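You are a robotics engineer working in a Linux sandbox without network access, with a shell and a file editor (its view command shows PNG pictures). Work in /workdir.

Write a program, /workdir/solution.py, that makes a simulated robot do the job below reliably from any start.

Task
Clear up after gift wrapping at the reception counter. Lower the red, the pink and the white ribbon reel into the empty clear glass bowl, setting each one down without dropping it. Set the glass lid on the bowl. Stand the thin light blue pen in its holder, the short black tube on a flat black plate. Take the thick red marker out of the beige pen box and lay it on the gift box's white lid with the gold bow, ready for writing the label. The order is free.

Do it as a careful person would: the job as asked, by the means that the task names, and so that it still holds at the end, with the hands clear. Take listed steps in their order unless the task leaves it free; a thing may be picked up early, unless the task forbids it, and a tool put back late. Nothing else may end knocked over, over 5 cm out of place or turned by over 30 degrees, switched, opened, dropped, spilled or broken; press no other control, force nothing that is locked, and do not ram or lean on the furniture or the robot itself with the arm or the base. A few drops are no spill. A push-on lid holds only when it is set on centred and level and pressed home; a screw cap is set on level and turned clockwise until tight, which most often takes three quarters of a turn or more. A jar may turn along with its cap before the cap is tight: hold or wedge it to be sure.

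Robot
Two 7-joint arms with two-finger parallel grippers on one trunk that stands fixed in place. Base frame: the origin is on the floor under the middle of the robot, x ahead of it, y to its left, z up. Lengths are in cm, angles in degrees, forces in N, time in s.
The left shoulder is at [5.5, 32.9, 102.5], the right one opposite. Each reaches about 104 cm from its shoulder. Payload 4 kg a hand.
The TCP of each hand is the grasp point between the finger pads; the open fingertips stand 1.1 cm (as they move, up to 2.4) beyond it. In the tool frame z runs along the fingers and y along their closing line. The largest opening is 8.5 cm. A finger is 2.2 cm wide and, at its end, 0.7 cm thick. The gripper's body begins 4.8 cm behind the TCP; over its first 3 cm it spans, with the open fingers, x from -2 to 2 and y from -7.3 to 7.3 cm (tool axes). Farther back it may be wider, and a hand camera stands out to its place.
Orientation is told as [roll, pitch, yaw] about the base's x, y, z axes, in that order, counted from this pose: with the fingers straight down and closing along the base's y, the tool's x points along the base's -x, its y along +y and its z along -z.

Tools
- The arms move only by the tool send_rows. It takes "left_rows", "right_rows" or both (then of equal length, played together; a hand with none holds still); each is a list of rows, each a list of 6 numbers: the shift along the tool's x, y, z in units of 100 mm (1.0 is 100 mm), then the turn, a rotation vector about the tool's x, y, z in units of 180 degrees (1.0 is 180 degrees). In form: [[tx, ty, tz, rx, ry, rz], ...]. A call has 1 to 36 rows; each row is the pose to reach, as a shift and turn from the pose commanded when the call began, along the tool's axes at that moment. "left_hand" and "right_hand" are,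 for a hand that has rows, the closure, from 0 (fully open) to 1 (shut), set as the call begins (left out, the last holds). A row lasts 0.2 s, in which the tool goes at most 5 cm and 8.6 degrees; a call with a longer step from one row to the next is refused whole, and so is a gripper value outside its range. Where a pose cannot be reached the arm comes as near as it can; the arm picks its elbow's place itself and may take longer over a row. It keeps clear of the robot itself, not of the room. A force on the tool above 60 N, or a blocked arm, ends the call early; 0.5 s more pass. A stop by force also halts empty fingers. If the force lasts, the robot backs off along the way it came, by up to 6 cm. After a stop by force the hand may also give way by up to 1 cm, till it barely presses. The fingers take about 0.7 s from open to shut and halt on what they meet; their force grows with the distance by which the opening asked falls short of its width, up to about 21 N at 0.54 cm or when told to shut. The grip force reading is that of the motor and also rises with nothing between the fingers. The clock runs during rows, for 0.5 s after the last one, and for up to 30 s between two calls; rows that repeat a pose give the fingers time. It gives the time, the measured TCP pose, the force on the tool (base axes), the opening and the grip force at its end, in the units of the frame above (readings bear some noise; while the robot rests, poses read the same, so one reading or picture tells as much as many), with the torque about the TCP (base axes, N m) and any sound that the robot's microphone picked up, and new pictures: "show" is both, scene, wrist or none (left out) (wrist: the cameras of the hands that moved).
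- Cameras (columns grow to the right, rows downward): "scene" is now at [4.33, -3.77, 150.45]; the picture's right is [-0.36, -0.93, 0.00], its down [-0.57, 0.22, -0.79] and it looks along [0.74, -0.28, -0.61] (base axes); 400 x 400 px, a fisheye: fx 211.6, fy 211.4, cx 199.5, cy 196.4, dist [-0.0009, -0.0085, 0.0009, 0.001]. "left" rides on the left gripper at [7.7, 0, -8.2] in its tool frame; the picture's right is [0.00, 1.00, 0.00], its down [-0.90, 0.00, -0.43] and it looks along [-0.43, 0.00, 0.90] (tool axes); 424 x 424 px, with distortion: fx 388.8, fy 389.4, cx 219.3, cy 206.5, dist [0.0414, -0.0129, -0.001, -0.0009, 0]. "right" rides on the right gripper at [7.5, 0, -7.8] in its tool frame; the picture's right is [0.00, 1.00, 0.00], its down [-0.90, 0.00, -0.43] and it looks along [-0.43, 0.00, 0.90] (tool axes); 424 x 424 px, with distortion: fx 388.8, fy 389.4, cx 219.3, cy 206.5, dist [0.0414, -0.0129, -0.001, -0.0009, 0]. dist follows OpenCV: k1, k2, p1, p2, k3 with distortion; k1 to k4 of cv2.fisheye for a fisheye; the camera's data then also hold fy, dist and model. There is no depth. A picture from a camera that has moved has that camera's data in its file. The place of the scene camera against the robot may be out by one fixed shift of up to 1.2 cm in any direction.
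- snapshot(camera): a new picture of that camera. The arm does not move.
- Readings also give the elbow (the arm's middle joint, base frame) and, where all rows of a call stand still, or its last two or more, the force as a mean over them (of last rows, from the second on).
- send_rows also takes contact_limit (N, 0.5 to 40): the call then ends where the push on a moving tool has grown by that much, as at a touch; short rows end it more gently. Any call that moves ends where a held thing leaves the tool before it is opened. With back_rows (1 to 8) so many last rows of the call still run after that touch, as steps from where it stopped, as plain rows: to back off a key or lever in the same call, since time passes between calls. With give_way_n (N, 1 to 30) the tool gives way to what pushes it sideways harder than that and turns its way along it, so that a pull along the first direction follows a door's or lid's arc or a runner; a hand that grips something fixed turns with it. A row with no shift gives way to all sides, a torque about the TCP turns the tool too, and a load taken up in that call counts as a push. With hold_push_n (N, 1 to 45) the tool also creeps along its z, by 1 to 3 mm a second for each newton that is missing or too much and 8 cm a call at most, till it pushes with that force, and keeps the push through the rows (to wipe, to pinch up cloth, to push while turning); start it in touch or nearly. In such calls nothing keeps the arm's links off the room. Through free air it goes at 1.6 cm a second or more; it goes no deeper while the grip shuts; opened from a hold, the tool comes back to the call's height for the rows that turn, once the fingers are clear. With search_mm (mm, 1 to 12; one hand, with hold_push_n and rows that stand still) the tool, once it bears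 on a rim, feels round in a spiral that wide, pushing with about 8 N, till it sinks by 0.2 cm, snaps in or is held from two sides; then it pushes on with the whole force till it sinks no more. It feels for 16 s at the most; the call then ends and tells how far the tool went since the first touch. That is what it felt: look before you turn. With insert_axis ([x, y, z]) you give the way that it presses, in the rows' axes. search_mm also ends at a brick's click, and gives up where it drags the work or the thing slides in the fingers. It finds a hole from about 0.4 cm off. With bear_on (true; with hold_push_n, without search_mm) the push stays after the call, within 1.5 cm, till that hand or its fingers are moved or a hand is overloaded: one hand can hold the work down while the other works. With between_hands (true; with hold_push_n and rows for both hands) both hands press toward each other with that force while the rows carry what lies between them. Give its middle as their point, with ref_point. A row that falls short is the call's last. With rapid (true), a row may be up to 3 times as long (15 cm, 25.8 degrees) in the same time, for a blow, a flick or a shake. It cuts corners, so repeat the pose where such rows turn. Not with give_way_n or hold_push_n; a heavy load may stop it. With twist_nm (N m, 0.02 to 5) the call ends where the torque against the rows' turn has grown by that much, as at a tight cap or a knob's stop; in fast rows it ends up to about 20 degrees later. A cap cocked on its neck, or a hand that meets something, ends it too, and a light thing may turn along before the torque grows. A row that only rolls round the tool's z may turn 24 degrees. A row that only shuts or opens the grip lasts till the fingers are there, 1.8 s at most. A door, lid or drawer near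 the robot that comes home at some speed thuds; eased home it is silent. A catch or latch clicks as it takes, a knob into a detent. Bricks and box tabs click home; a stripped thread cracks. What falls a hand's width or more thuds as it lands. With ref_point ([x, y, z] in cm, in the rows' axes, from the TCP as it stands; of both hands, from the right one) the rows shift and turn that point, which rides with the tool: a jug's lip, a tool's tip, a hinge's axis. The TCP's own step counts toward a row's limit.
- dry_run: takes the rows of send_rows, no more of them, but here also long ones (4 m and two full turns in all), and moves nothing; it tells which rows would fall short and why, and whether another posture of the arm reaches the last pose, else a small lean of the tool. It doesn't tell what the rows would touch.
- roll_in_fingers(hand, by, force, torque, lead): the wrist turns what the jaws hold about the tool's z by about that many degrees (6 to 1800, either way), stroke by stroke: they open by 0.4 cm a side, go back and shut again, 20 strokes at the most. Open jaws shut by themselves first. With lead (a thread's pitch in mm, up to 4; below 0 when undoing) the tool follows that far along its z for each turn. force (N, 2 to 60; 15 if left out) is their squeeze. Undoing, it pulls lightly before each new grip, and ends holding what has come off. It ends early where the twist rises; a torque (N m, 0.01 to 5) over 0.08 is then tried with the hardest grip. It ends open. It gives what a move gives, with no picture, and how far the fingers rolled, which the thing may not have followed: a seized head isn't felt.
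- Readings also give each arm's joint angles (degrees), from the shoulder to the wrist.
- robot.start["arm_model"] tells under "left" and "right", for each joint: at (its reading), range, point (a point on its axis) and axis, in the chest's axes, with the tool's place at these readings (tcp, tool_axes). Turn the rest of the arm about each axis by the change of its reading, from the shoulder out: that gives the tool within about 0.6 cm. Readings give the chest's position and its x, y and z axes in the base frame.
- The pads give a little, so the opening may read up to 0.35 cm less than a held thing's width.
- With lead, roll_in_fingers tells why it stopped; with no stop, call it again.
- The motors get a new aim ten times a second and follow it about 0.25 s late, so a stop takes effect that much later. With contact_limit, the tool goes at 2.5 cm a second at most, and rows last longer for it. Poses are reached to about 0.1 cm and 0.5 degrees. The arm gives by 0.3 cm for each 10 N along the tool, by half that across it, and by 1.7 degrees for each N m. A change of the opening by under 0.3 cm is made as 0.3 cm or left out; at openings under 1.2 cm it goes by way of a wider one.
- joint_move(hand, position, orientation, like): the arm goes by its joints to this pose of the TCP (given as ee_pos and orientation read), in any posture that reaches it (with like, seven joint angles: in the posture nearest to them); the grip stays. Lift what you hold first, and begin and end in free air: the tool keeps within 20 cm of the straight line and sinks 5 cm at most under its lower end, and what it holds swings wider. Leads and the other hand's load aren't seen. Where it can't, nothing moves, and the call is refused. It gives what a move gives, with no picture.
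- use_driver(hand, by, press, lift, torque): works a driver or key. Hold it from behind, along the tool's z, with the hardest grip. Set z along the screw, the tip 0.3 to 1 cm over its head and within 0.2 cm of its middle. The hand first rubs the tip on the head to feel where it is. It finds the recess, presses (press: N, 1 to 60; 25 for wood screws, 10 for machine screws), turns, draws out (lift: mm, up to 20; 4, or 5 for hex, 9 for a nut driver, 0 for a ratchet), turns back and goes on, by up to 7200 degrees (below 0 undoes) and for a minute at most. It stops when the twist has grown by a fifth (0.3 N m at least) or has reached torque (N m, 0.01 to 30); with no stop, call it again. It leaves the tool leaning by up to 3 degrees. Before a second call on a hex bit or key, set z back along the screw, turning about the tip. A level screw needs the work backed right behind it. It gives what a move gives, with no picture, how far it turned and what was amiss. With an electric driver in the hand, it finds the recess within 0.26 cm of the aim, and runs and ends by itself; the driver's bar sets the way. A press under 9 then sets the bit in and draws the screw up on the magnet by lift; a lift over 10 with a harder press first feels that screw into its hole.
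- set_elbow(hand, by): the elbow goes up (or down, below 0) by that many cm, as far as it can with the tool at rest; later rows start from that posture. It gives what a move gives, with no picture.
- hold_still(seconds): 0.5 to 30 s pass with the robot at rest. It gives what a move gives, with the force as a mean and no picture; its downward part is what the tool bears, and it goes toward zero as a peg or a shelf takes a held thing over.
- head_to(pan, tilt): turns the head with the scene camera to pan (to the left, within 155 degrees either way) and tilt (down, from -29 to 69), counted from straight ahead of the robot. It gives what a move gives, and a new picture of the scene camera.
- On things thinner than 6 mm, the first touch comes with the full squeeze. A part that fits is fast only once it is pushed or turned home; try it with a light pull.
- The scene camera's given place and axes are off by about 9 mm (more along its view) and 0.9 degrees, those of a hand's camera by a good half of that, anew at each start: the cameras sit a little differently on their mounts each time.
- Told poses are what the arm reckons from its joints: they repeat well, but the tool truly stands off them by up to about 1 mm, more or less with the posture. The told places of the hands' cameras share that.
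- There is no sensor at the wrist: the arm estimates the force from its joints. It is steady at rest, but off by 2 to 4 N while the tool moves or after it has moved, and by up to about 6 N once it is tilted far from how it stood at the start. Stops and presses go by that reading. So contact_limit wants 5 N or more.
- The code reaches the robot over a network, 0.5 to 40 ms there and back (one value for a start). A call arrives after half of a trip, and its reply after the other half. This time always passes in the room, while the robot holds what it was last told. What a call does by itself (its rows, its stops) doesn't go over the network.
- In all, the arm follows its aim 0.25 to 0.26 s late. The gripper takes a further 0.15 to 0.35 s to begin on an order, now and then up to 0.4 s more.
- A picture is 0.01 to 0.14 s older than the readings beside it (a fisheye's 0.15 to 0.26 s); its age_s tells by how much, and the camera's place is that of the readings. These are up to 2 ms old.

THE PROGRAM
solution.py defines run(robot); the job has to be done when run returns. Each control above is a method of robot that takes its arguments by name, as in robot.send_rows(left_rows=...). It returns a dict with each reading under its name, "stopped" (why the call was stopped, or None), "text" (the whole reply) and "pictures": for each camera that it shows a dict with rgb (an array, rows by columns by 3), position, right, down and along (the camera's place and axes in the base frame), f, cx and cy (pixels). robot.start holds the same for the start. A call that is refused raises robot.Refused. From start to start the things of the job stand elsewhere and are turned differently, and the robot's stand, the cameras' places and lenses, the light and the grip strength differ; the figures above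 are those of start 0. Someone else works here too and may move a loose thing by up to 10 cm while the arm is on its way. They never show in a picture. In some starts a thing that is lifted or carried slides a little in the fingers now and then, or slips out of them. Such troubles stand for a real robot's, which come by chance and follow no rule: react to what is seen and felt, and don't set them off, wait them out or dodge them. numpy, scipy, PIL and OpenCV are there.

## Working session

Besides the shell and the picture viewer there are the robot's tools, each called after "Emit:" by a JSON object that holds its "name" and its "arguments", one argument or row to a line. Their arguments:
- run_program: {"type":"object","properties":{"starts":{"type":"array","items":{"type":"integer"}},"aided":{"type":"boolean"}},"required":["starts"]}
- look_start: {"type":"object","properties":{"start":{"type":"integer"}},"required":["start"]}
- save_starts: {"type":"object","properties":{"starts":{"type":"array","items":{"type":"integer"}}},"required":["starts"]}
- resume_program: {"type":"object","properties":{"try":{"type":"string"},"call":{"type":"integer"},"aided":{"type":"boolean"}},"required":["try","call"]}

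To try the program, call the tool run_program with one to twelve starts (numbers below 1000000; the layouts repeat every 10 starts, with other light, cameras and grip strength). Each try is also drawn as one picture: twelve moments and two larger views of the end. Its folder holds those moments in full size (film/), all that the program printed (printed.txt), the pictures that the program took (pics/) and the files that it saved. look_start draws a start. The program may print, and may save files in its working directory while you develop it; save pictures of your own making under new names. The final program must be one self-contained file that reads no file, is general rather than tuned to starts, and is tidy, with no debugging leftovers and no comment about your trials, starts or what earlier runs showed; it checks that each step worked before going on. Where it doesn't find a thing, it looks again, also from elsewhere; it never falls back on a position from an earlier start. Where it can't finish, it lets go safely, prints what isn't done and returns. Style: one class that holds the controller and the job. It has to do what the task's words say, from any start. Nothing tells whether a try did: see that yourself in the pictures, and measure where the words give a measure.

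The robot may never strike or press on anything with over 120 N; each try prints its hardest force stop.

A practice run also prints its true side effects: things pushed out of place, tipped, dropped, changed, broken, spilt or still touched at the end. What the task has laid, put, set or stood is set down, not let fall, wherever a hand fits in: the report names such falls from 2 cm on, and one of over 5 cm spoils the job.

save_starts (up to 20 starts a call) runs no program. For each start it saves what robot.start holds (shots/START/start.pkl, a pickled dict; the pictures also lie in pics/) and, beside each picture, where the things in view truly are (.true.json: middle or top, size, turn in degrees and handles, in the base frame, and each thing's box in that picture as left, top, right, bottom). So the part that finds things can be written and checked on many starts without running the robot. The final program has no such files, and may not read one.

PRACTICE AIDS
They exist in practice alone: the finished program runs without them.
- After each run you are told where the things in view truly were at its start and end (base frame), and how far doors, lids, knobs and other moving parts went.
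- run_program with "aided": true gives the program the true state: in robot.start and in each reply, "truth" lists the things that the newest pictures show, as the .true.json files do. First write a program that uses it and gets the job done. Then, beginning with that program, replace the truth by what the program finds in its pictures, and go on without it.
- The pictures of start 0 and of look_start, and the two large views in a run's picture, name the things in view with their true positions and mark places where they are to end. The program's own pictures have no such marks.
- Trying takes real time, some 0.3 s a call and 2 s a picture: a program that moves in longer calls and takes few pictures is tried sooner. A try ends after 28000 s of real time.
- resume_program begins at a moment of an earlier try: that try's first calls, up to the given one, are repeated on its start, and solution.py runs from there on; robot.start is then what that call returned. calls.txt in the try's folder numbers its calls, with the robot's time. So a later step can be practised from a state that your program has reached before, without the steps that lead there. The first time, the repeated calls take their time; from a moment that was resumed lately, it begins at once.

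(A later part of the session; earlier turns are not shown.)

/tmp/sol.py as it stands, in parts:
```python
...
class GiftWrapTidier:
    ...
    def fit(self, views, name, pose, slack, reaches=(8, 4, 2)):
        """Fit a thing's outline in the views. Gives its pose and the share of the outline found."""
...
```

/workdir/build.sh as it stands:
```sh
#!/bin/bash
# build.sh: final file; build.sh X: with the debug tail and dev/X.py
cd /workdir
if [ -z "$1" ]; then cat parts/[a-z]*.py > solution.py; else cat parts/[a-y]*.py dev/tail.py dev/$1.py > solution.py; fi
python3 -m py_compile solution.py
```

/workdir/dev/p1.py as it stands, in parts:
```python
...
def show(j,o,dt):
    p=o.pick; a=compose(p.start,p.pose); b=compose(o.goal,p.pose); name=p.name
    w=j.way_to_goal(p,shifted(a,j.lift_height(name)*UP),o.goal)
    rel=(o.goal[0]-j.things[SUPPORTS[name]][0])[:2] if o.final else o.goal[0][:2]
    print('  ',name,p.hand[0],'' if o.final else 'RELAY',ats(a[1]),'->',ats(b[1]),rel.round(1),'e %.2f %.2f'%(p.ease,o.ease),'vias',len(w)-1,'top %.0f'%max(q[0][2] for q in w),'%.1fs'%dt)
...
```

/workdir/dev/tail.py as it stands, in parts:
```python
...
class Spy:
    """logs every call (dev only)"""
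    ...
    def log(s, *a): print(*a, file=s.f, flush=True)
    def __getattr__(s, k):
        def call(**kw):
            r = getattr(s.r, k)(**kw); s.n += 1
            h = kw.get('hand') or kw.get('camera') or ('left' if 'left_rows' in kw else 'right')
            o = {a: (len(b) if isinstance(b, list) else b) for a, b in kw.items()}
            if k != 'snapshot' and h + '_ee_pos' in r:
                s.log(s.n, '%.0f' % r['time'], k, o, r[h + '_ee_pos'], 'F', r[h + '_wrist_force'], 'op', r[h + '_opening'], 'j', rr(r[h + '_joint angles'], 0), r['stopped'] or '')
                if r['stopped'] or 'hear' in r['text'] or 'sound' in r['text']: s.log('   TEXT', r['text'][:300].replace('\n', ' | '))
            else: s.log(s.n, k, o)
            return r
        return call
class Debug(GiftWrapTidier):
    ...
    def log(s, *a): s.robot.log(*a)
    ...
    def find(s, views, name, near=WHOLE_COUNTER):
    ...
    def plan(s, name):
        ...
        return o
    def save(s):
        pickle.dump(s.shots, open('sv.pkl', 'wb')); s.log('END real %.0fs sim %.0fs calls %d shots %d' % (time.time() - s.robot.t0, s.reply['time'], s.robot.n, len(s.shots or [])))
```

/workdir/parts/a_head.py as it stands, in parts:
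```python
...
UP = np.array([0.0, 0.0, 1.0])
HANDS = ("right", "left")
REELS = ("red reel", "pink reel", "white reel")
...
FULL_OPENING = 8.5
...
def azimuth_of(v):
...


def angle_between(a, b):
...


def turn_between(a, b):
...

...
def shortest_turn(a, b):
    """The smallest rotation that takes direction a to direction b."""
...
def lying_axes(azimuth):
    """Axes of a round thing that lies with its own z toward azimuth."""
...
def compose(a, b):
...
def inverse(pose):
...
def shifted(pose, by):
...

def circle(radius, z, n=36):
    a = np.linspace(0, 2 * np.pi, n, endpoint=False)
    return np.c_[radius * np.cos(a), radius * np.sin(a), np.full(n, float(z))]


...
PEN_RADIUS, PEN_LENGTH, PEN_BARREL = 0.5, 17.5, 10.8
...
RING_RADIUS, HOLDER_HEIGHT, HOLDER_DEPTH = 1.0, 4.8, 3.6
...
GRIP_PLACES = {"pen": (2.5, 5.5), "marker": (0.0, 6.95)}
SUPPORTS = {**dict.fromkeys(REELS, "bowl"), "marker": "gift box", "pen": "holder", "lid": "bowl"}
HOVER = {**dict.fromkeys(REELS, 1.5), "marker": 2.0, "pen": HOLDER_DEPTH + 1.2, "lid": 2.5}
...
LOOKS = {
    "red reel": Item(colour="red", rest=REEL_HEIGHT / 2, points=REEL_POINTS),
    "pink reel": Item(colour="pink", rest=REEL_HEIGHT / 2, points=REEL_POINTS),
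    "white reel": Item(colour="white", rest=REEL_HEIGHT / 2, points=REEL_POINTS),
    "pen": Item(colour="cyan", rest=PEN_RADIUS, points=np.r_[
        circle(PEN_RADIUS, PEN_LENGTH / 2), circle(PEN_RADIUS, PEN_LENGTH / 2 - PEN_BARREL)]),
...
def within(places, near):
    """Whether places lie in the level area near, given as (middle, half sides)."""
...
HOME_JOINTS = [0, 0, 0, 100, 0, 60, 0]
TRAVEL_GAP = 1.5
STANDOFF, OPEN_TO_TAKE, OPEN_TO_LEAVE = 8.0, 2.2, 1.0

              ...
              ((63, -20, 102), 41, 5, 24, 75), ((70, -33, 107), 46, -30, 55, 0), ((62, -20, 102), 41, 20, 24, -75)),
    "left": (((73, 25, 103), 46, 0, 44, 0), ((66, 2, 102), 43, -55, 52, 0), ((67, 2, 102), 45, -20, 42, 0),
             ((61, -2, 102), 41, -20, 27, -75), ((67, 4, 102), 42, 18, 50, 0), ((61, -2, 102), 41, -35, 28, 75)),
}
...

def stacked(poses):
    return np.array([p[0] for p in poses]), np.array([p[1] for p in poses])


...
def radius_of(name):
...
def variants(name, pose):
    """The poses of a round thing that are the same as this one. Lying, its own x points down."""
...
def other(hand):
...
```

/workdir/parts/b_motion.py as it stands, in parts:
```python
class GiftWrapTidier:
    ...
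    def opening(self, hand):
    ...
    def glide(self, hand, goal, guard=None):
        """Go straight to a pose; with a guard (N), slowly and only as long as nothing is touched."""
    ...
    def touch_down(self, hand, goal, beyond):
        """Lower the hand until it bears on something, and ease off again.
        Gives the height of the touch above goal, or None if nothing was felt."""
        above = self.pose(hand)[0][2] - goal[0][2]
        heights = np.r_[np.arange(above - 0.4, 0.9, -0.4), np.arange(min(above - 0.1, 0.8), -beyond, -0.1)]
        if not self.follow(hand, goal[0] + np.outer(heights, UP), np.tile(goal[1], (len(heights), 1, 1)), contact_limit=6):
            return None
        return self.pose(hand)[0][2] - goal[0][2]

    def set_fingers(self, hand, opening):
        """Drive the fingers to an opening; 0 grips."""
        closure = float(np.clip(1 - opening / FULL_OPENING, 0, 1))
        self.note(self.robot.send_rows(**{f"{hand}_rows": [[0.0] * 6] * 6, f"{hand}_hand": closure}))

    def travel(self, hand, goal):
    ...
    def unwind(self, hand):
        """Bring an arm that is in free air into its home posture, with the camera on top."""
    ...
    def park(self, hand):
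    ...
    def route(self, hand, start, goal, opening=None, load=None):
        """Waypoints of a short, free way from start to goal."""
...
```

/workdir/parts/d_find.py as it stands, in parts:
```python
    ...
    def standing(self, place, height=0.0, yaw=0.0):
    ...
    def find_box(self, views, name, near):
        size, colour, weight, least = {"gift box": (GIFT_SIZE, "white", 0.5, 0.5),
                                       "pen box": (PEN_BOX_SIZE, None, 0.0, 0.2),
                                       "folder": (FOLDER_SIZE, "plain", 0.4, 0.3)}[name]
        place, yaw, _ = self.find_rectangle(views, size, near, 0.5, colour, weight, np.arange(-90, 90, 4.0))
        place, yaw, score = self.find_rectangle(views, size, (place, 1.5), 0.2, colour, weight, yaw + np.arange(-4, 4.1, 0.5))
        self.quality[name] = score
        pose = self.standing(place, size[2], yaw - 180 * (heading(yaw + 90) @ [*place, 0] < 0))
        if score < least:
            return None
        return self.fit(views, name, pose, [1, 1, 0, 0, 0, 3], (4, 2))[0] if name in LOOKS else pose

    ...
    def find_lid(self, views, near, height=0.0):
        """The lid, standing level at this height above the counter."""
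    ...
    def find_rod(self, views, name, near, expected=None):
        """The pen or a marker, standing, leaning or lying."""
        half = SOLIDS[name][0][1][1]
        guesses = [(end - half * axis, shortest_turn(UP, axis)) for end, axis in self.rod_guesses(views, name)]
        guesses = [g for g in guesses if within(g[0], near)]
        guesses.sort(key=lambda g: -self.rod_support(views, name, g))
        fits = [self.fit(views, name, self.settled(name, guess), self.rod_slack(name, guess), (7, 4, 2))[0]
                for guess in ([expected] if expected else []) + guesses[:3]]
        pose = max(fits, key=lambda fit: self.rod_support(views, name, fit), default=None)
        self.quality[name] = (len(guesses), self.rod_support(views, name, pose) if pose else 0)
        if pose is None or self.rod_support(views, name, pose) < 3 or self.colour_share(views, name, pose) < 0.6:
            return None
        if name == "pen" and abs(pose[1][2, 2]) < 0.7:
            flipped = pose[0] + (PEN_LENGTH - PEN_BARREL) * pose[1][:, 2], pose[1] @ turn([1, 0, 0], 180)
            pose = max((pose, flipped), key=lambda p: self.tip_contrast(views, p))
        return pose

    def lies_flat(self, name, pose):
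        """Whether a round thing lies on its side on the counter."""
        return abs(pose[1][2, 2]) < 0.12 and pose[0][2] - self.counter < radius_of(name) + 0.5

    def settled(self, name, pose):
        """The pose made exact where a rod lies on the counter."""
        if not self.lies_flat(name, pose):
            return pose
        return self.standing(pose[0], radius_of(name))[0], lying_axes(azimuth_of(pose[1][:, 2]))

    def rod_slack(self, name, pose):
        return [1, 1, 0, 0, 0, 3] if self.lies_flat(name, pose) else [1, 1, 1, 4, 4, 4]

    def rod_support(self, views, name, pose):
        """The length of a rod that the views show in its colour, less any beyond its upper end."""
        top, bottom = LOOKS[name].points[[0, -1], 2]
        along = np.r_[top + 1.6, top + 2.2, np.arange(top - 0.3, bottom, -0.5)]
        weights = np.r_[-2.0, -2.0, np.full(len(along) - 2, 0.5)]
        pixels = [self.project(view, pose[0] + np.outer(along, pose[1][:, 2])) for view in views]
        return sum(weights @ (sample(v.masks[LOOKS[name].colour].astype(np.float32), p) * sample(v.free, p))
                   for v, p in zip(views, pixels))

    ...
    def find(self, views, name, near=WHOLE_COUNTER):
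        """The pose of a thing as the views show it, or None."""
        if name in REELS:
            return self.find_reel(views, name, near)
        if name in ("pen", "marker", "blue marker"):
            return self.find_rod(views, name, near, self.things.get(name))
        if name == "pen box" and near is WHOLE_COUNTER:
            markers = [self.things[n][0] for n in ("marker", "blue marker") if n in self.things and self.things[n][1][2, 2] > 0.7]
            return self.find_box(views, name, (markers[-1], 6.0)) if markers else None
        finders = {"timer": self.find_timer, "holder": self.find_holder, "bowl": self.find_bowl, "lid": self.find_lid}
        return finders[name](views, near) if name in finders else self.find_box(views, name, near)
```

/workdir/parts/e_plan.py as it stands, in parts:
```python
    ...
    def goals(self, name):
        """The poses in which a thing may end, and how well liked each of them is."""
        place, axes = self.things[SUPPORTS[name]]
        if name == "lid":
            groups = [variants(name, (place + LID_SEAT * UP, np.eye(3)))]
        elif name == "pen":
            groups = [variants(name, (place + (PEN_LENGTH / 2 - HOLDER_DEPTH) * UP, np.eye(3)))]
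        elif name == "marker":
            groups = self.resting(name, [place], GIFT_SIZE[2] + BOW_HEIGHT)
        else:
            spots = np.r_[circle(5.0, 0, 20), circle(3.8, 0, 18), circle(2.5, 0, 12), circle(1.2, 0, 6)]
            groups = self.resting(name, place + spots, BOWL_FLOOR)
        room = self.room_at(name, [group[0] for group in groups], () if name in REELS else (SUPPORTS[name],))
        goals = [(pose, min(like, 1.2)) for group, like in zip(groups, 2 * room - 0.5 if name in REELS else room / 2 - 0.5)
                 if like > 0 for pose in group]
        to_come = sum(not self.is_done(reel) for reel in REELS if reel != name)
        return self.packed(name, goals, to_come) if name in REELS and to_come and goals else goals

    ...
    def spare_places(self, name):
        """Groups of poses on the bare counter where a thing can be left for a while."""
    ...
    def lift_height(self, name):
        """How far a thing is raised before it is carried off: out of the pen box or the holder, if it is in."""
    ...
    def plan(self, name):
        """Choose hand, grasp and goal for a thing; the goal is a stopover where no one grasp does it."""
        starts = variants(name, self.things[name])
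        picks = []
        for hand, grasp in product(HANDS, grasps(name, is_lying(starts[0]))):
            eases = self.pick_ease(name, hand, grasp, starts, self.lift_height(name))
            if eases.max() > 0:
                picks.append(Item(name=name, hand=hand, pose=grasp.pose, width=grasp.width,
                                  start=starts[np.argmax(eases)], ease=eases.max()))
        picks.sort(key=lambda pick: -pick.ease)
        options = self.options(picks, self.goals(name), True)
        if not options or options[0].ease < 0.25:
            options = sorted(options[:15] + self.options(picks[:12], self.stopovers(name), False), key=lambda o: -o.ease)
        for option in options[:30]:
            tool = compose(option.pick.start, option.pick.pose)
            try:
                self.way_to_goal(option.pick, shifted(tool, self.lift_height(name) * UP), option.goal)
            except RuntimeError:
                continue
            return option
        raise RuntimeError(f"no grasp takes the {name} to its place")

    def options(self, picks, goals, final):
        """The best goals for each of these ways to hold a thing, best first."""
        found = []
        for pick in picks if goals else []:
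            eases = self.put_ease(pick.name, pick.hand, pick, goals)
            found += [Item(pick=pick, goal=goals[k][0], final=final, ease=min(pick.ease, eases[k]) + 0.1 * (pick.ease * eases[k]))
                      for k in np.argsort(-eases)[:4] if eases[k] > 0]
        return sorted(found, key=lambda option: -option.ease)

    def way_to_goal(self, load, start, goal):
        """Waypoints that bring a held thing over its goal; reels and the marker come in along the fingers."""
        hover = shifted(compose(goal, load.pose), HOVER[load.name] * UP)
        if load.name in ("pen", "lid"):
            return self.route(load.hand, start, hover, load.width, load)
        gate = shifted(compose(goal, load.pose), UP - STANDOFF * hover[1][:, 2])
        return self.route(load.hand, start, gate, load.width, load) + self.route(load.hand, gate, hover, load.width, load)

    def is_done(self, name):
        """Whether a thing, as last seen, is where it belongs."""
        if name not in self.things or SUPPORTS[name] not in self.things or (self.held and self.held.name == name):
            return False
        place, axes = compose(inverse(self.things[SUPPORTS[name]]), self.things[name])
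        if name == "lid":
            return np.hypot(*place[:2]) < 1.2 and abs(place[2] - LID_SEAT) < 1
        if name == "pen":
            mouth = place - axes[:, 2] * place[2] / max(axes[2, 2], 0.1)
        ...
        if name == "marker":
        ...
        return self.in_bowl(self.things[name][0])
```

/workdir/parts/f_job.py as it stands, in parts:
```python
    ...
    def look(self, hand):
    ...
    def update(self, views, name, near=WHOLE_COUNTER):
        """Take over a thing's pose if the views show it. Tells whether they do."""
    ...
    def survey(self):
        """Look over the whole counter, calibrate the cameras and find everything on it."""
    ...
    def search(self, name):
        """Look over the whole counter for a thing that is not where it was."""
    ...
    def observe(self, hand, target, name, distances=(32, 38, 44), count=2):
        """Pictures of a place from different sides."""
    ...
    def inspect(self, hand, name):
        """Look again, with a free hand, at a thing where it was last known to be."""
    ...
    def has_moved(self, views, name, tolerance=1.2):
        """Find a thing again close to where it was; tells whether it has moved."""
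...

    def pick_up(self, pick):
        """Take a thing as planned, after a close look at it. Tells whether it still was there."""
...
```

```bash
cd /workdir; python3 - <<'EOF'
s=open('parts/a_head.py').read()
s=s.replace('''"left": (((73, 25, 103), 46, 0, 44, 0), ((66, 2, 102), 43, -55, 52, 0), ((67, 2, 102), 45, -20, 42, 0),
             ((61, -2, 102), 41, -20, 27, -75), ((67, 4, 102), 42, 18, 50, 0), ((61, -2, 102), 41, -35, 28, 75)),''',
'''"left": (((76, 35, 106), 52, 10, 48, 0), ((73, 23, 103), 46, 0, 44, 0), ((66, 2, 102), 43, -55, 52, 0),
             ((67, 2, 102), 45, -20, 42, 0), ((61, -2, 102), 41, -20, 27, -75), ((68, 7, 102), 42, 20, 50, 0),
             ((61, -2, 102), 41, -35, 28, 75)),''')
s=s.replace("TRAVEL_GAP = 1.5\n","TRAVEL_GAP, GUARD, GOES = 1.5, 10.0, 10\n")
s=s.replace("def circle(",'''def backed(tool, by):
    return tool[0] - by * tool[1][:, 2], tool[1]


def circle(''')
s=s.replace("def stacked(",'''def gate_of(tool):
    """The pose from which a load is brought in, along the fingers, to be set down at this one."""
    return shifted(backed(tool, STANDOFF), UP)


def stacked(''')
open('parts/a_head.py','w').write(s)
s=open('parts/d_find.py').read()
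s=s.replace("np.arange(-90, 90, 4.0))","np.arange(-90, 90, 2.5))").replace("yaw + np.arange(-4, 4.1, 0.5))","yaw + np.arange(-3, 3.1, 0.5))")
a=s.index("    def lies_flat"); b=s.index("    def rod_support")
s=s[:a]+'''    def lies_flat(self, name, pose):
        """Whether a round thing lies on its side on the counter."""
        return abs(pose[1][2, 2]) < 0.12 and pose[0][2] - self.counter < radius_of(name) + 0.5

    def fit_rod(self, views, name, pose):
        """Fit a rod from a guess; one that lies on the counter or stands upright stays exactly so."""
        slack = [1, 1, 1, 4, 4, 0]
        if self.lies_flat(name, pose):
            pose, slack = (self.standing(pose[0], radius_of(name))[0], lying_axes(azimuth_of(pose[1][:, 2]))), [1, 1, 0, 0, 0, 3]
        elif name != "pen" and pose[1][2, 2] > 0.997 and abs(pose[0][2] - self.counter - LOOKS[name].rest) < 0.7:
            pose, slack = self.standing(pose[0] + 6 * pose[1][:, 2], LOOKS[name].rest), [1, 1, 0.05, 0, 0, 0]
        elif pose[1][2, 2] < 0.7:
            slack = [1, 1, 1, 4, 4, 4]
        return self.fit(views, name, pose, slack, (9, 4, 2))[0]

'''+s[b:]
s=s.replace('''        fits = [self.fit(views, name, self.settled(name, guess), self.rod_slack(name, guess), (7, 4, 2))[0]
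                for guess in ([expected] if expected else []) + guesses[:3]]
        pose = max(fits, key=lambda fit: self.rod_support(views, name, fit), default=None)
''','''        fits = [self.fit_rod(views, name, guess) for guess in guesses[:3]]
        pose = max(fits, key=lambda fit: self.rod_support(views, name, fit), default=None)
        if expected and within(expected[0], near):
            kept = self.fit_rod(views, name, expected)
            if pose is None or self.rod_support(views, name, kept) > 0.85 * self.rod_support(views, name, pose):
                pose = kept
''')
s=s.replace("self.rod_support(views, name, pose) < 3 or","self.rod_support(views, name, pose) < 2 or")
s=s.replace('''        finders = {"timer": self.find_timer, "holder": self.find_holder, "bowl": self.find_bowl, "lid": self.find_lid}
''','''        if name == "lid":
            return self.find_lid(views, near, self.things["lid"][0][2] - self.counter if "lid" in self.things else 0.0)
        finders = {"timer": self.find_timer, "holder": self.find_holder, "bowl": self.find_bowl}
''')
open('parts/d_find.py','w').write(s)
s=open('parts/b_motion.py').read()
s=s.replace("[[0.0] * 6] * 6","[[0.0] * 6] * 3")
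s=s.replace("Lower the hand until it bears on something, and ease off again.","Lower the hand until it bears on something.")
open('parts/b_motion.py','w').write(s)
s=open('parts/e_plan.py').read()
a=s.index("        for option in options[:30]:"); b=s.index("    def options(")
s=s[:a]+'''        option = self.deliverable(options)
        if not option:
            raise RuntimeError(f"no grasp takes the {name} to its place")
        return option

'''+s[b:]
a=s.index("    def way_to_goal"); b=s.index("    def is_done")
s=s[:a]+'''    def deliverable(self, options):
        """The first of the options for which there is a free way from the grasp to the goal."""
        for option in options[:30]:
            load, tool = option.pick, compose(option.goal, option.pick.pose)
            start = self.pose(load.hand) if self.held else shifted(compose(load.start, load.pose), self.lift_height(load.name) * UP)
            stops = [start] + [gate_of(tool)] * (load.name not in ("pen", "lid")) + [shifted(tool, HOVER[load.name] * UP)]
            try:
                option.way = [pose for a, b in zip(stops, stops[1:]) for pose in self.route(load.hand, a, b, load.width, load)]
            except RuntimeError:
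                continue
            return option
        return None

'''+s[b:]
open('parts/e_plan.py','w').write(s)
s=open('parts/f_job.py').read()
open('parts/f_job.py','w').write(s[:s.index("    def pick_up")])
s=open('dev/p1.py').read().replace("w=j.way_to_goal(p,shifted(a,j.lift_height(name)*UP),o.goal)","w=o.way")
open('dev/p1.py','w').write(s)
EOF
cat >> parts/f_job.py <<'EOF'
    def pick_up(self, pick):
        """Take a thing as planned, after a close look. Tells whether it was still there."""
        name, hand = pick.name, pick.hand
        self.park(other(hand))
        self.set_fingers(hand, pick.width + OPEN_TO_TAKE)
        self.travel(hand, backed(compose(pick.start, pick.pose), STANDOFF))
        if self.has_moved([self.look(hand)], name):
            self.find_again(hand, name)
            return False
        start = min(variants(name, self.things[name]), key=lambda pose: turn_between(pose[1], pick.start[1]))
        tool, rise = compose(start, pick.pose), self.lift_height(name)
        self.glide(hand, backed(tool, STANDOFF / 2), GUARD)
        if name in GRIP_PLACES and self.lies_flat(name, start):
            self.glide(hand, shifted(tool, 1.2 * UP), GUARD)
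            touch = self.touch_down(hand, tool, 0.8)
            if touch is None or touch > 0.4:
                raise RuntimeError(f"the counter was not felt beside the {name}")
            self.glide(hand, shifted(self.pose(hand), 0.17 * UP))
        else:
            self.glide(hand, tool, GUARD)
        self.set_fingers(hand, 0)
        if abs(self.opening(hand) - pick.width) > 0.2 + 0.2 * pick.width:
            self.set_fingers(hand, pick.width + OPEN_TO_TAKE)
            self.glide(hand, backed(self.pose(hand), STANDOFF), GUARD)
            self.find_again(hand, name)
            return False
        self.held = pick
        self.glide(hand, shifted(self.pose(hand), rise * UP))
        return True

    def find_again(self, hand, name):
        if not self.inspect(hand, name):
            self.search(name)

    def carry(self, option):
        """Bring the held thing over its goal, checking on the way that the goal is still there."""
        held, support = self.held, SUPPORTS[self.held.name]
        for _ in range(4):
            tool = compose(option.goal, held.pose)
            if held.name not in ("pen", "lid"):
                self.travel(held.hand, gate_of(tool))
                if option.final and self.has_moved([self.look(held.hand)], support, 0.7):
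                    option = self.replan(support)
                    continue
            *way, hover = self.route(held.hand, self.pose(held.hand), shifted(tool, HOVER[held.name] * UP))
            for waypoint in way:
                self.glide(held.hand, waypoint)
            self.glide(held.hand, hover, None if held.name in ("pen", "lid") else GUARD)
            return option
        raise RuntimeError(f"the {support} does not stay in its place")

    def replan(self, support):
        """Find a support again with the free hand, and choose a new goal for the held thing."""
        helper = other(self.held.hand)
        found = self.inspect(helper, support)
        self.park(helper)
        if not found:
            del self.things[support]
        return self.deliverable(self.options([self.held], self.goals(self.held.name) if found else [], True)) or self.spare_option()

    def spare_option(self):
        """A bare place on the counter for the held thing."""
        poses = [(pose, 1.0) for group in self.spare_places(self.held.name) for pose in group]
        option = self.deliverable(self.options([self.held], poses, False))
        if not option:
            raise RuntimeError(f"there is no place to put the {self.held.name}")
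        return option

    def aim_pen(self, goal):
        """With the free hand's camera, bring the held pen upright over the holder's mouth."""
        held, helper = self.held, other(self.held.hand)
        self.set_fingers(helper, FULL_OPENING)
        for _ in range(4):
            views = self.observe(helper, self.things["holder"][0] + 6 * UP, "pen", (27, 32, 38))
            if len(views) < 2 or not self.update(views, "holder", (self.things["holder"][0], 1.5)):
                raise RuntimeError("the holder is not under the pen")
            ring = self.fit(views, "holder", self.things["holder"], [1, 1, 0.2, 0, 0, 0], (2, 2))[0][0]
            pen = self.find(views, "pen", (self.things["pen"][0], 4.0))
            if pen is None:
                raise RuntimeError("the pen is not seen in the fingers")
            pen = pen[0], shortest_turn(self.things["pen"][1][:, 2], pen[1][:, 2]) @ self.things["pen"][1]
            held.pose = compose(inverse(pen), self.pose(held.hand))
            goal = ring + (PEN_LENGTH / 2 - HOLDER_DEPTH) * UP, shortest_turn(pen[1][:, 2], UP) @ pen[1]
            miss = np.linalg.norm((pen[0] - PEN_LENGTH / 2 * pen[1][:, 2] - ring)[:2])
            self.quality["holder"] = self.quality["pen"] = (miss, angle_between(pen[1][:, 2], UP))
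            self.glide(held.hand, shifted(compose(goal, held.pose), HOVER["pen"] * UP), GUARD)
            if miss < 0.12 and angle_between(pen[1][:, 2], UP) < 2.0:
                return goal
        raise RuntimeError("the pen does not stay over the holder")

    def put_down(self, option):
        """Carry the held thing to its goal, lower it until it bears, let go and look at it."""
        name, hand = self.held.name, self.held.hand
        option = self.carry(option)
        goal = self.aim_pen(option.goal) if option.final and name == "pen" else option.goal
        touch = self.touch_down(hand, compose(goal, self.held.pose), 1.5)
        if touch is None or touch > 1.0:
            self.glide(hand, shifted(compose(goal, self.held.pose), HOVER[name] * UP))
            raise RuntimeError(f"the {name} did not come to rest as it should")
        width, self.held = self.held.width, None
        self.set_fingers(hand, width + OPEN_TO_LEAVE)
        self.things[name] = goal
        self.glide(hand, backed(self.pose(hand), STANDOFF), GUARD)
        self.park(other(hand))
        if name not in REELS or self.has_moved([self.look(hand)], name):
            self.find_again(hand, name)

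    # ---------------------------------------------------------------- the job

    def bring(self, name):
        """Bring a thing to where it belongs, in as many goes as it takes."""
        for _ in range(GOES):
            try:
                for needed in (SUPPORTS[name], name):
                    if needed not in self.things:
                        self.search(needed)
                if self.is_done(name):
                    return
                option = self.plan(name)
                if self.pick_up(option.pick):
                    self.put_down(option)
            except (RuntimeError, self.robot.Refused) as problem:
                print(f"{name}: {problem}")
                raise

    def tidy(self):
        for hand in HANDS:
            self.unwind(hand)
        self.survey()
        for name in SUPPORTS:
            self.bring(name)
        for hand in HANDS:
            self.park(hand)
        print("Not done:", [name for name in SUPPORTS if not self.is_done(name)])
EOF
cat > dev/full.py <<'EOF'
def run(robot):
    j = Debug(Spy(robot))
    try:
        j.tidy()
    except Exception:
        j.log(traceback.format_exc())
    j.save()
EOF
python3 - <<'EOF'
s=open('/workdir/dev/tail.py').read()
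s=s.replace("""                if r['stopped'] or 'hear' in r['text'] or 'sound' in r['text']: s.log('   TEXT', r['text'][:300].replace('\\n', ' | '))
""","""                extra = {a: b for a, b in r.items() if not a.startswith(('left_', 'right_', 'chest', 'head')) and a not in ('time', 'text', 'pictures', 'stopped', 'truth')}
                if extra: s.log('   EXTRA', extra)
""").replace("r['stopped'] or '')","(r['stopped'] or '').replace('the force on the tool changed by as much as was asked; the commanded pose now lies on the row\\'s line, as far along as the tool got', 'CONTACT'))")
s=s.replace("    def save(s):","""    def touch_down(s, hand, goal, beyond):
        t = super().touch_down(hand, goal, beyond); s.log('   touch', t); return t
    def set_fingers(s, hand, opening):
        super().set_fingers(hand, opening)
        if opening == 0: s.log('   grip', s.opening(hand))
    def save(s):""")
open('/workdir/dev/tail.py','w').write(s)
EOF
cat > dev/lg.sh <<'EOF'
#!/bin/bash
# brief log of a run folder
grep -v -E '^[0-9]+ (snapshot|[0-9]+ (send_rows|joint_move).*\] $)|shot [0-9]|CONTACT$' $1/log.txt | cut -c1-${2:-220} | sed 's/\[0.0, 0.0, 1.0\]/up/'
EOF
chmod +x dev/lg.sh; ./build.sh full; cd dev; python3 p1.py 21,22,23,25,26,27,28,29
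```

```text
21 [ 70.9 -11.1 100. ] [ 56.4  10.9 101.3]
   red reel r  (az0 t25 s0) -> (az-15 t25 s0) [ 3.6 -1.3] e 1.23 0.59 vias 2 top 114 4.0s
   pink reel r  (az-60 t35 s0) -> (az60 t35 s0) [2.9 4. ] e 1.23 0.57 vias 3 top 113 3.1s
   white reel r  (az15 t15 s0) -> (az0 t15 s0) [-1.2  0. ] e 1.24 0.54 vias 2 top 115 2.1s
   marker r  (az15 t60 s-0) -> (az-30 t30 s-180) [0. 0.] e 0.68 0.72 vias 1 top 118 0.4s
   pen l  (az-90 t10 s180) -> (az-15 t80 s-0) [0. 0.] e 1.16 1.31 vias 1 top 121 0.4s
   lid r  (az15 t40 s0) -> (az0 t40 s0) [0. 0.] e 1.30 1.47 vias 1 top 119 0.7s
22 [ 72.  -11.6 100. ] [ 60.1   8.6 101.3]
   red reel r  (az-30 t25 s-0) -> (az-15 t25 s0) [ 3.6 -1.3] e 1.23 0.59 vias 3 top 114 3.8s
   pink reel r  (az-15 t35 s-0) -> (az60 t35 s0) [2.9 4. ] e 1.22 0.57 vias 3 top 113 2.9s
   white reel r  (az30 t15 s-0) -> (az0 t15 s0) [-1.2  0. ] e 1.21 0.54 vias 2 top 115 1.9s
   marker r  (az15 t60 s-0) -> (az-30 t30 s-180) [0. 0.] e 0.69 0.72 vias 1 top 118 0.4s
   pen l  (az-90 t30 s180) -> (az-30 t60 s-0) [0. 0.] e 1.14 1.28 vias 1 top 119 0.4s
   lid r  (az30 t40 s-0) -> (az0 t40 s0) [0. 0.] e 1.30 1.47 vias 1 top 119 0.6s
23 [ 72.  -11.6 100. ] [ 58.5  -3.9 101.3]
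   red reel r  (az0 t25 s0) -> (az-15 t25 s0) [ 3.6 -1.3] e 1.23 0.59 vias 3 top 114 3.4s
   pink reel r  (az-15 t35 s-0) -> (az60 t35 s0) [2.9 4. ] e 1.22 0.57 vias 3 top 113 2.6s
   white reel r  (az0 t15 s0) -> (az0 t15 s0) [-1.2  0. ] e 1.24 0.54 vias 2 top 112 1.8s
   marker r  (az15 t60 s-0) -> (az-30 t30 s-180) [0. 0.] e 0.69 0.72 vias 1 top 118 0.3s
   pen l  (az-90 t30 s180) -> (az-45 t60 s-0) [0. 0.] e 1.14 0.91 vias 1 top 119 0.3s
   lid r  (az15 t50 s0) -> (az0 t50 s0) [0. 0.] e 1.30 1.47 vias 1 top 119 0.6s
25 [ 67.  -11.6 100. ] [ 73.8  21.5 101.3]
   red reel r  (az0 t30 s0) -> (az-45 t30 s-0) [ 2.9 -2.4] e 1.23 1.00 vias 3 top 114 4.4s
   pink reel r RELAY (az60 t20 s-0) -> (az60 t20 s-0) [ 55.5 -17.5] e 0.16 0.18 vias 1 top 111 5.5s
   pink reel r  (az30 t10 s-0) -> (az0 t10 s0) [-1.2  0. ] e 1.24 0.92 vias 2 top 112 3.2s
   white reel l RELAY (az45 t30 s-0) -> (az0 t30 s0) [58. 10.] e 0.61 0.68 vias 1 top 111 3.3s
   white reel r  (az0 t20 s0) -> (az60 t20 s-0) [1.9 3.3] e 1.24 1.25 vias 3 top 114 1.7s
   marker r  (az15 t60 s-0) -> (az-30 t30 s-180) [0. 0.] e 0.68 0.72 vias 1 top 118 0.4s
   pen l  (az-90 t10 s180) -> (az-15 t80 s-0) [0. 0.] e 1.16 1.31 vias 1 top 121 0.5s
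   lid r  (az15 t40 s0) -> (az0 t40 s0) [0. 0.] e 1.30 1.47 vias 1 top 119 0.7s
26 [ 67.  -11.6 100. ] [ 53.   -6.6 101.3]
   red reel r  (az0 t30 s0) -> (az-45 t30 s-0) [ 2.9 -2.4] e 1.23 1.00 vias 3 top 114 5.0s
   pink reel r  (az-105 t10 s-0) -> (az0 t10 s0) [-1.2  0. ] e 1.21 0.92 vias 2 top 113 3.5s
   white reel r  (az0 t20 s0) -> (az60 t20 s-0) [1.9 3.3] e 1.24 1.25 vias 3 top 114 1.8s
   marker r  (az15 t60 s-0) -> (az-30 t30 s-180) [0. 0.] e 0.68 0.72 vias 1 top 118 0.4s
   pen l  (az-90 t10 s180) -> (az-60 t80 s0) [0. 0.] e 1.16 1.31 vias 1 top 121 0.5s
   lid r  (az15 t40 s0) -> (az0 t40 s0) [0. 0.] e 1.30 1.47 vias 1 top 119 0.7s
27 [ 67.  -16.6 100. ] [ 60.9  21.  101.3]
   red reel r  (az0 t15 s0) -> (az-30 t15 s-0) [ 0.6 -1. ] e 1.24 1.04 vias 2 top 112 4.4s
   pink reel r  (az-15 t30 s0) -> (az90 t30 s0) [0. 5.] e 1.22 0.95 vias 3 top 114 2.6s
   white reel r  (az45 t30 s-0) -> (az0 t30 s0) [5. 0.] e 1.23 0.96 vias 2 top 114 1.3s
   marker r  (az15 t60 s180) -> (az-30 t30 s-0) [0. 0.] e 0.69 0.73 vias 1 top 118 0.4s
   pen l  (az-90 t20 s180) -> (az-60 t70 s-0) [0. 0.] e 1.15 1.07 vias 1 top 121 0.4s
   lid r  (az15 t35 s0) -> (az0 t35 s0) [0. 0.] e 1.30 1.47 vias 1 top 119 0.7s
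28 [ 72.  -11.6 100. ] [ 71.5  24.8 101.3]
   red reel r  (az0 t25 s0) -> (az-15 t25 s0) [ 3.6 -1.3] e 1.23 0.59 vias 3 top 114 3.3s
   pink reel r  (az-15 t35 s-0) -> (az60 t35 s0) [2.9 4. ] e 1.22 0.57 vias 3 top 113 2.7s
   white reel l RELAY (az60 t35 s0) -> (az45 t35 s0) [63.   7.5] e 1.23 0.59 vias 1 top 110 3.4s
   white reel r  (az45 t15 s0) -> (az0 t15 s0) [-1.2  0. ] e 0.60 0.51 vias 2 top 112 1.7s
   marker r  (az15 t60 s-0) -> (az-30 t30 s-180) [0. 0.] e 0.69 0.72 vias 1 top 118 0.3s
   pen l RELAY (az-90 t30 s180) -> (az60 t30 s-180) [65.5 17.5] e 1.14 1.29 vias 2 top 113 1.0s
   pen r  (az60 t30 s-180) -> (az-15 t60 s0) [0. 0.] e 1.14 1.29 vias 2 top 124 1.2s
   lid r  (az15 t45 s0) -> (az0 t45 s0) [0. 0.] e 1.30 1.47 vias 1 top 119 0.6s
29 [ 70.6 -10.7 100. ] [ 76.8  22.7 101.3]
   red reel r  (az0 t30 s0) -> (az-15 t30 s0) [ 4.8 -1.5] e 1.23 0.63 vias 2 top 114 3.8s
   pink reel r  (az-30 t20 s0) -> (az-30 t20 s0) [ 0.6 -1. ] e 1.24 0.59 vias 3 top 114 3.3s
   white reel l RELAY (az45 t30 s-0) -> (az0 t30 s0) [60.5 17.5] e 0.16 0.18 vias 1 top 111 3.5s
   white reel r  (az15 t30 s-0) -> (az75 t30 s0) [0.7 3.7] e 1.23 1.07 vias 3 top 114 1.8s
   marker r  (az15 t60 s-0) -> (az-30 t30 s-180) [0. 0.] e 0.68 0.72 vias 1 top 118 0.4s
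   pen l  (az-90 t10 s180) -> (az-15 t80 s-0) [0. 0.] e 1.16 1.31 vias 1 top 121 0.4s
   lid r  (az15 t40 s0) -> (az0 t40 s0) [0. 0.] e 1.30 1.47 vias 1 top 119 0.7s
```

Emit:
{"name": "run_program", "arguments": {
  "starts": [20,28],
  "aided": true
}}

```text
start 20: the program ran to its end; ended at 244 s after 109 calls; force stops 0; side effects: spool is still touched; picture: runs/007_start20/film.png
truly, at the start (base frame, cm): ribbon spool middle [54.5, -13.0, 101.3], turned -90.0 degrees; crystal bowl middle [67.0, -11.6, 103.8], turned -90.0 degrees; ribbon spool middle [56.0, -22.0, 101.3], turned -90.0 degrees; ribbon spool middle [70.9, 23.8, 101.3], turned 5.0 degrees; crystal lid middle [73.0, 9.0, 105.0], turned -90.0 degrees; desk pen middle [58.0, -4.8, 100.5], turned 0.0 degrees; penstand top [73.3, -26.2, 101.2], turned -134.0 degrees; gift box lid middle [63.5, -46.4, 105.7], turned -85.0 degrees; ball timer top middle [59.0, -31.2, 105.8], turned to 0.0 degrees (shut 0.0, open 330.0); red ball timer middle [59.0, -31.2, 102.0], turned -90.0 degrees; magazine middle [78.0, 40.5, 109.0], turned -15.0 degrees; appointment folder middle [79.0, 40.5, 110.2], turned -16.0 degrees; magazine middle [79.0, 42.5, 108.3], turned -24.0 degrees; magazine middle [80.0, 44.5, 107.6], turned -15.0 degrees
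truly, at the end (base frame, cm): ribbon spool middle [67.5, -12.6, 101.8], turned -120.0 degrees; crystal bowl middle [67.0, -11.6, 103.8], turned -90.0 degrees; ribbon spool middle [72.0, -11.3, 101.8], turned -75.0 degrees; ribbon spool middle [66.9, -11.9, 108.9], turned 50.0 degrees; crystal lid middle [73.0, 9.0, 105.0], turned -90.0 degrees; desk pen middle [58.0, -4.8, 100.5], turned 0.0 degrees; penstand top [73.3, -26.2, 101.2], turned -134.0 degrees; marker pen middle [75.5, -37.3, 108.6], turned -90.0 degrees; gift box lid middle [63.5, -46.4, 105.7], turned -85.0 degrees; desk pen stand middle [73.3, -26.2, 102.4], turned -134.0 degrees; ball timer top middle [59.0, -31.2, 105.8], turned to 0.0 degrees (shut 0.0, open 330.0); red ball timer middle [59.0, -31.2, 102.0], turned -90.0 degrees; marker pen middle [78.0, -34.8, 108.9], turned -90.0 degrees; pen box middle [78.0, -39.3, 106.7], turned -90.0 degrees; long emery board middle [82.6, -38.8, 113.7], turned -90.0 degrees; long emery board middle [82.0, -43.3, 110.7], turned -90.0 degrees
truly, parts that move: ball timer top turns from 0 (shut) to 330 (open) degrees: 0 at the start, 0 to 0 on the way, 0 at the end
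white reel: the left arm fell short of its way

start 28: the program ran to its end; ended at 216 s after 90 calls; force stops 0; side effects: spool is still touched; picture: runs/007_start28/film.png
truly, at the start (base frame, cm): ribbon spool middle [59.5, -13.0, 101.3], turned -90.0 degrees; crystal bowl middle [72.0, -11.6, 103.8], turned -90.0 degrees; ribbon spool middle [61.0, -22.0, 101.3], turned -90.0 degrees; ribbon spool middle [71.5, 24.8, 101.3], turned -152.0 degrees; crystal lid middle [78.0, 9.0, 105.0], turned -90.0 degrees; desk pen middle [63.0, -4.8, 100.5], turned 0.0 degrees; gift box lid middle [68.5, -46.4, 105.7], turned -85.0 degrees; ball timer top middle [64.0, -31.2, 105.8], turned to 0.0 degrees (shut 0.0, open 330.0); red ball timer middle [64.0, -31.2, 102.0], turned -90.0 degrees
truly, at the end (base frame, cm): ribbon spool middle [75.5, -12.9, 101.8], turned -105.0 degrees; crystal bowl middle [72.0, -11.6, 103.8], turned -90.0 degrees; ribbon spool middle [72.6, -11.5, 109.3], turned -15.0 degrees; ribbon spool middle [71.5, 24.8, 101.3], turned -152.0 degrees; crystal lid middle [78.0, 9.0, 105.0], turned -90.0 degrees; desk pen middle [63.0, -4.8, 100.5], turned 0.0 degrees; penstand top [81.6, -26.2, 101.2], turned 134.0 degrees; gift box lid middle [68.5, -46.4, 105.7], turned -85.0 degrees; desk pen stand middle [81.6, -26.2, 102.4], turned 134.0 degrees; ball timer top middle [64.0, -31.2, 105.8], turned to 0.0 degrees (shut 0.0, open 330.0); red ball timer middle [64.0, -31.2, 102.0], turned -90.0 degrees; marker pen middle [83.0, -34.8, 108.9], turned -90.0 degrees; pen box middle [83.0, -39.3, 106.7], turned -90.0 degrees; long emery board middle [87.6, -38.8, 113.7], turned -90.0 degrees; long emery board middle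 [87.0, -43.3, 110.7], turned -90.0 degrees; booking monitor middle [106.0, -6.5, 98.5], turned 90.0 degrees
truly, parts that move: ball timer top turns from 0 (shut) to 330 (open) degrees: 0 at the start, 0 to 0 on the way, 0 at the end
pink reel: the bowl does not stay in its place
```

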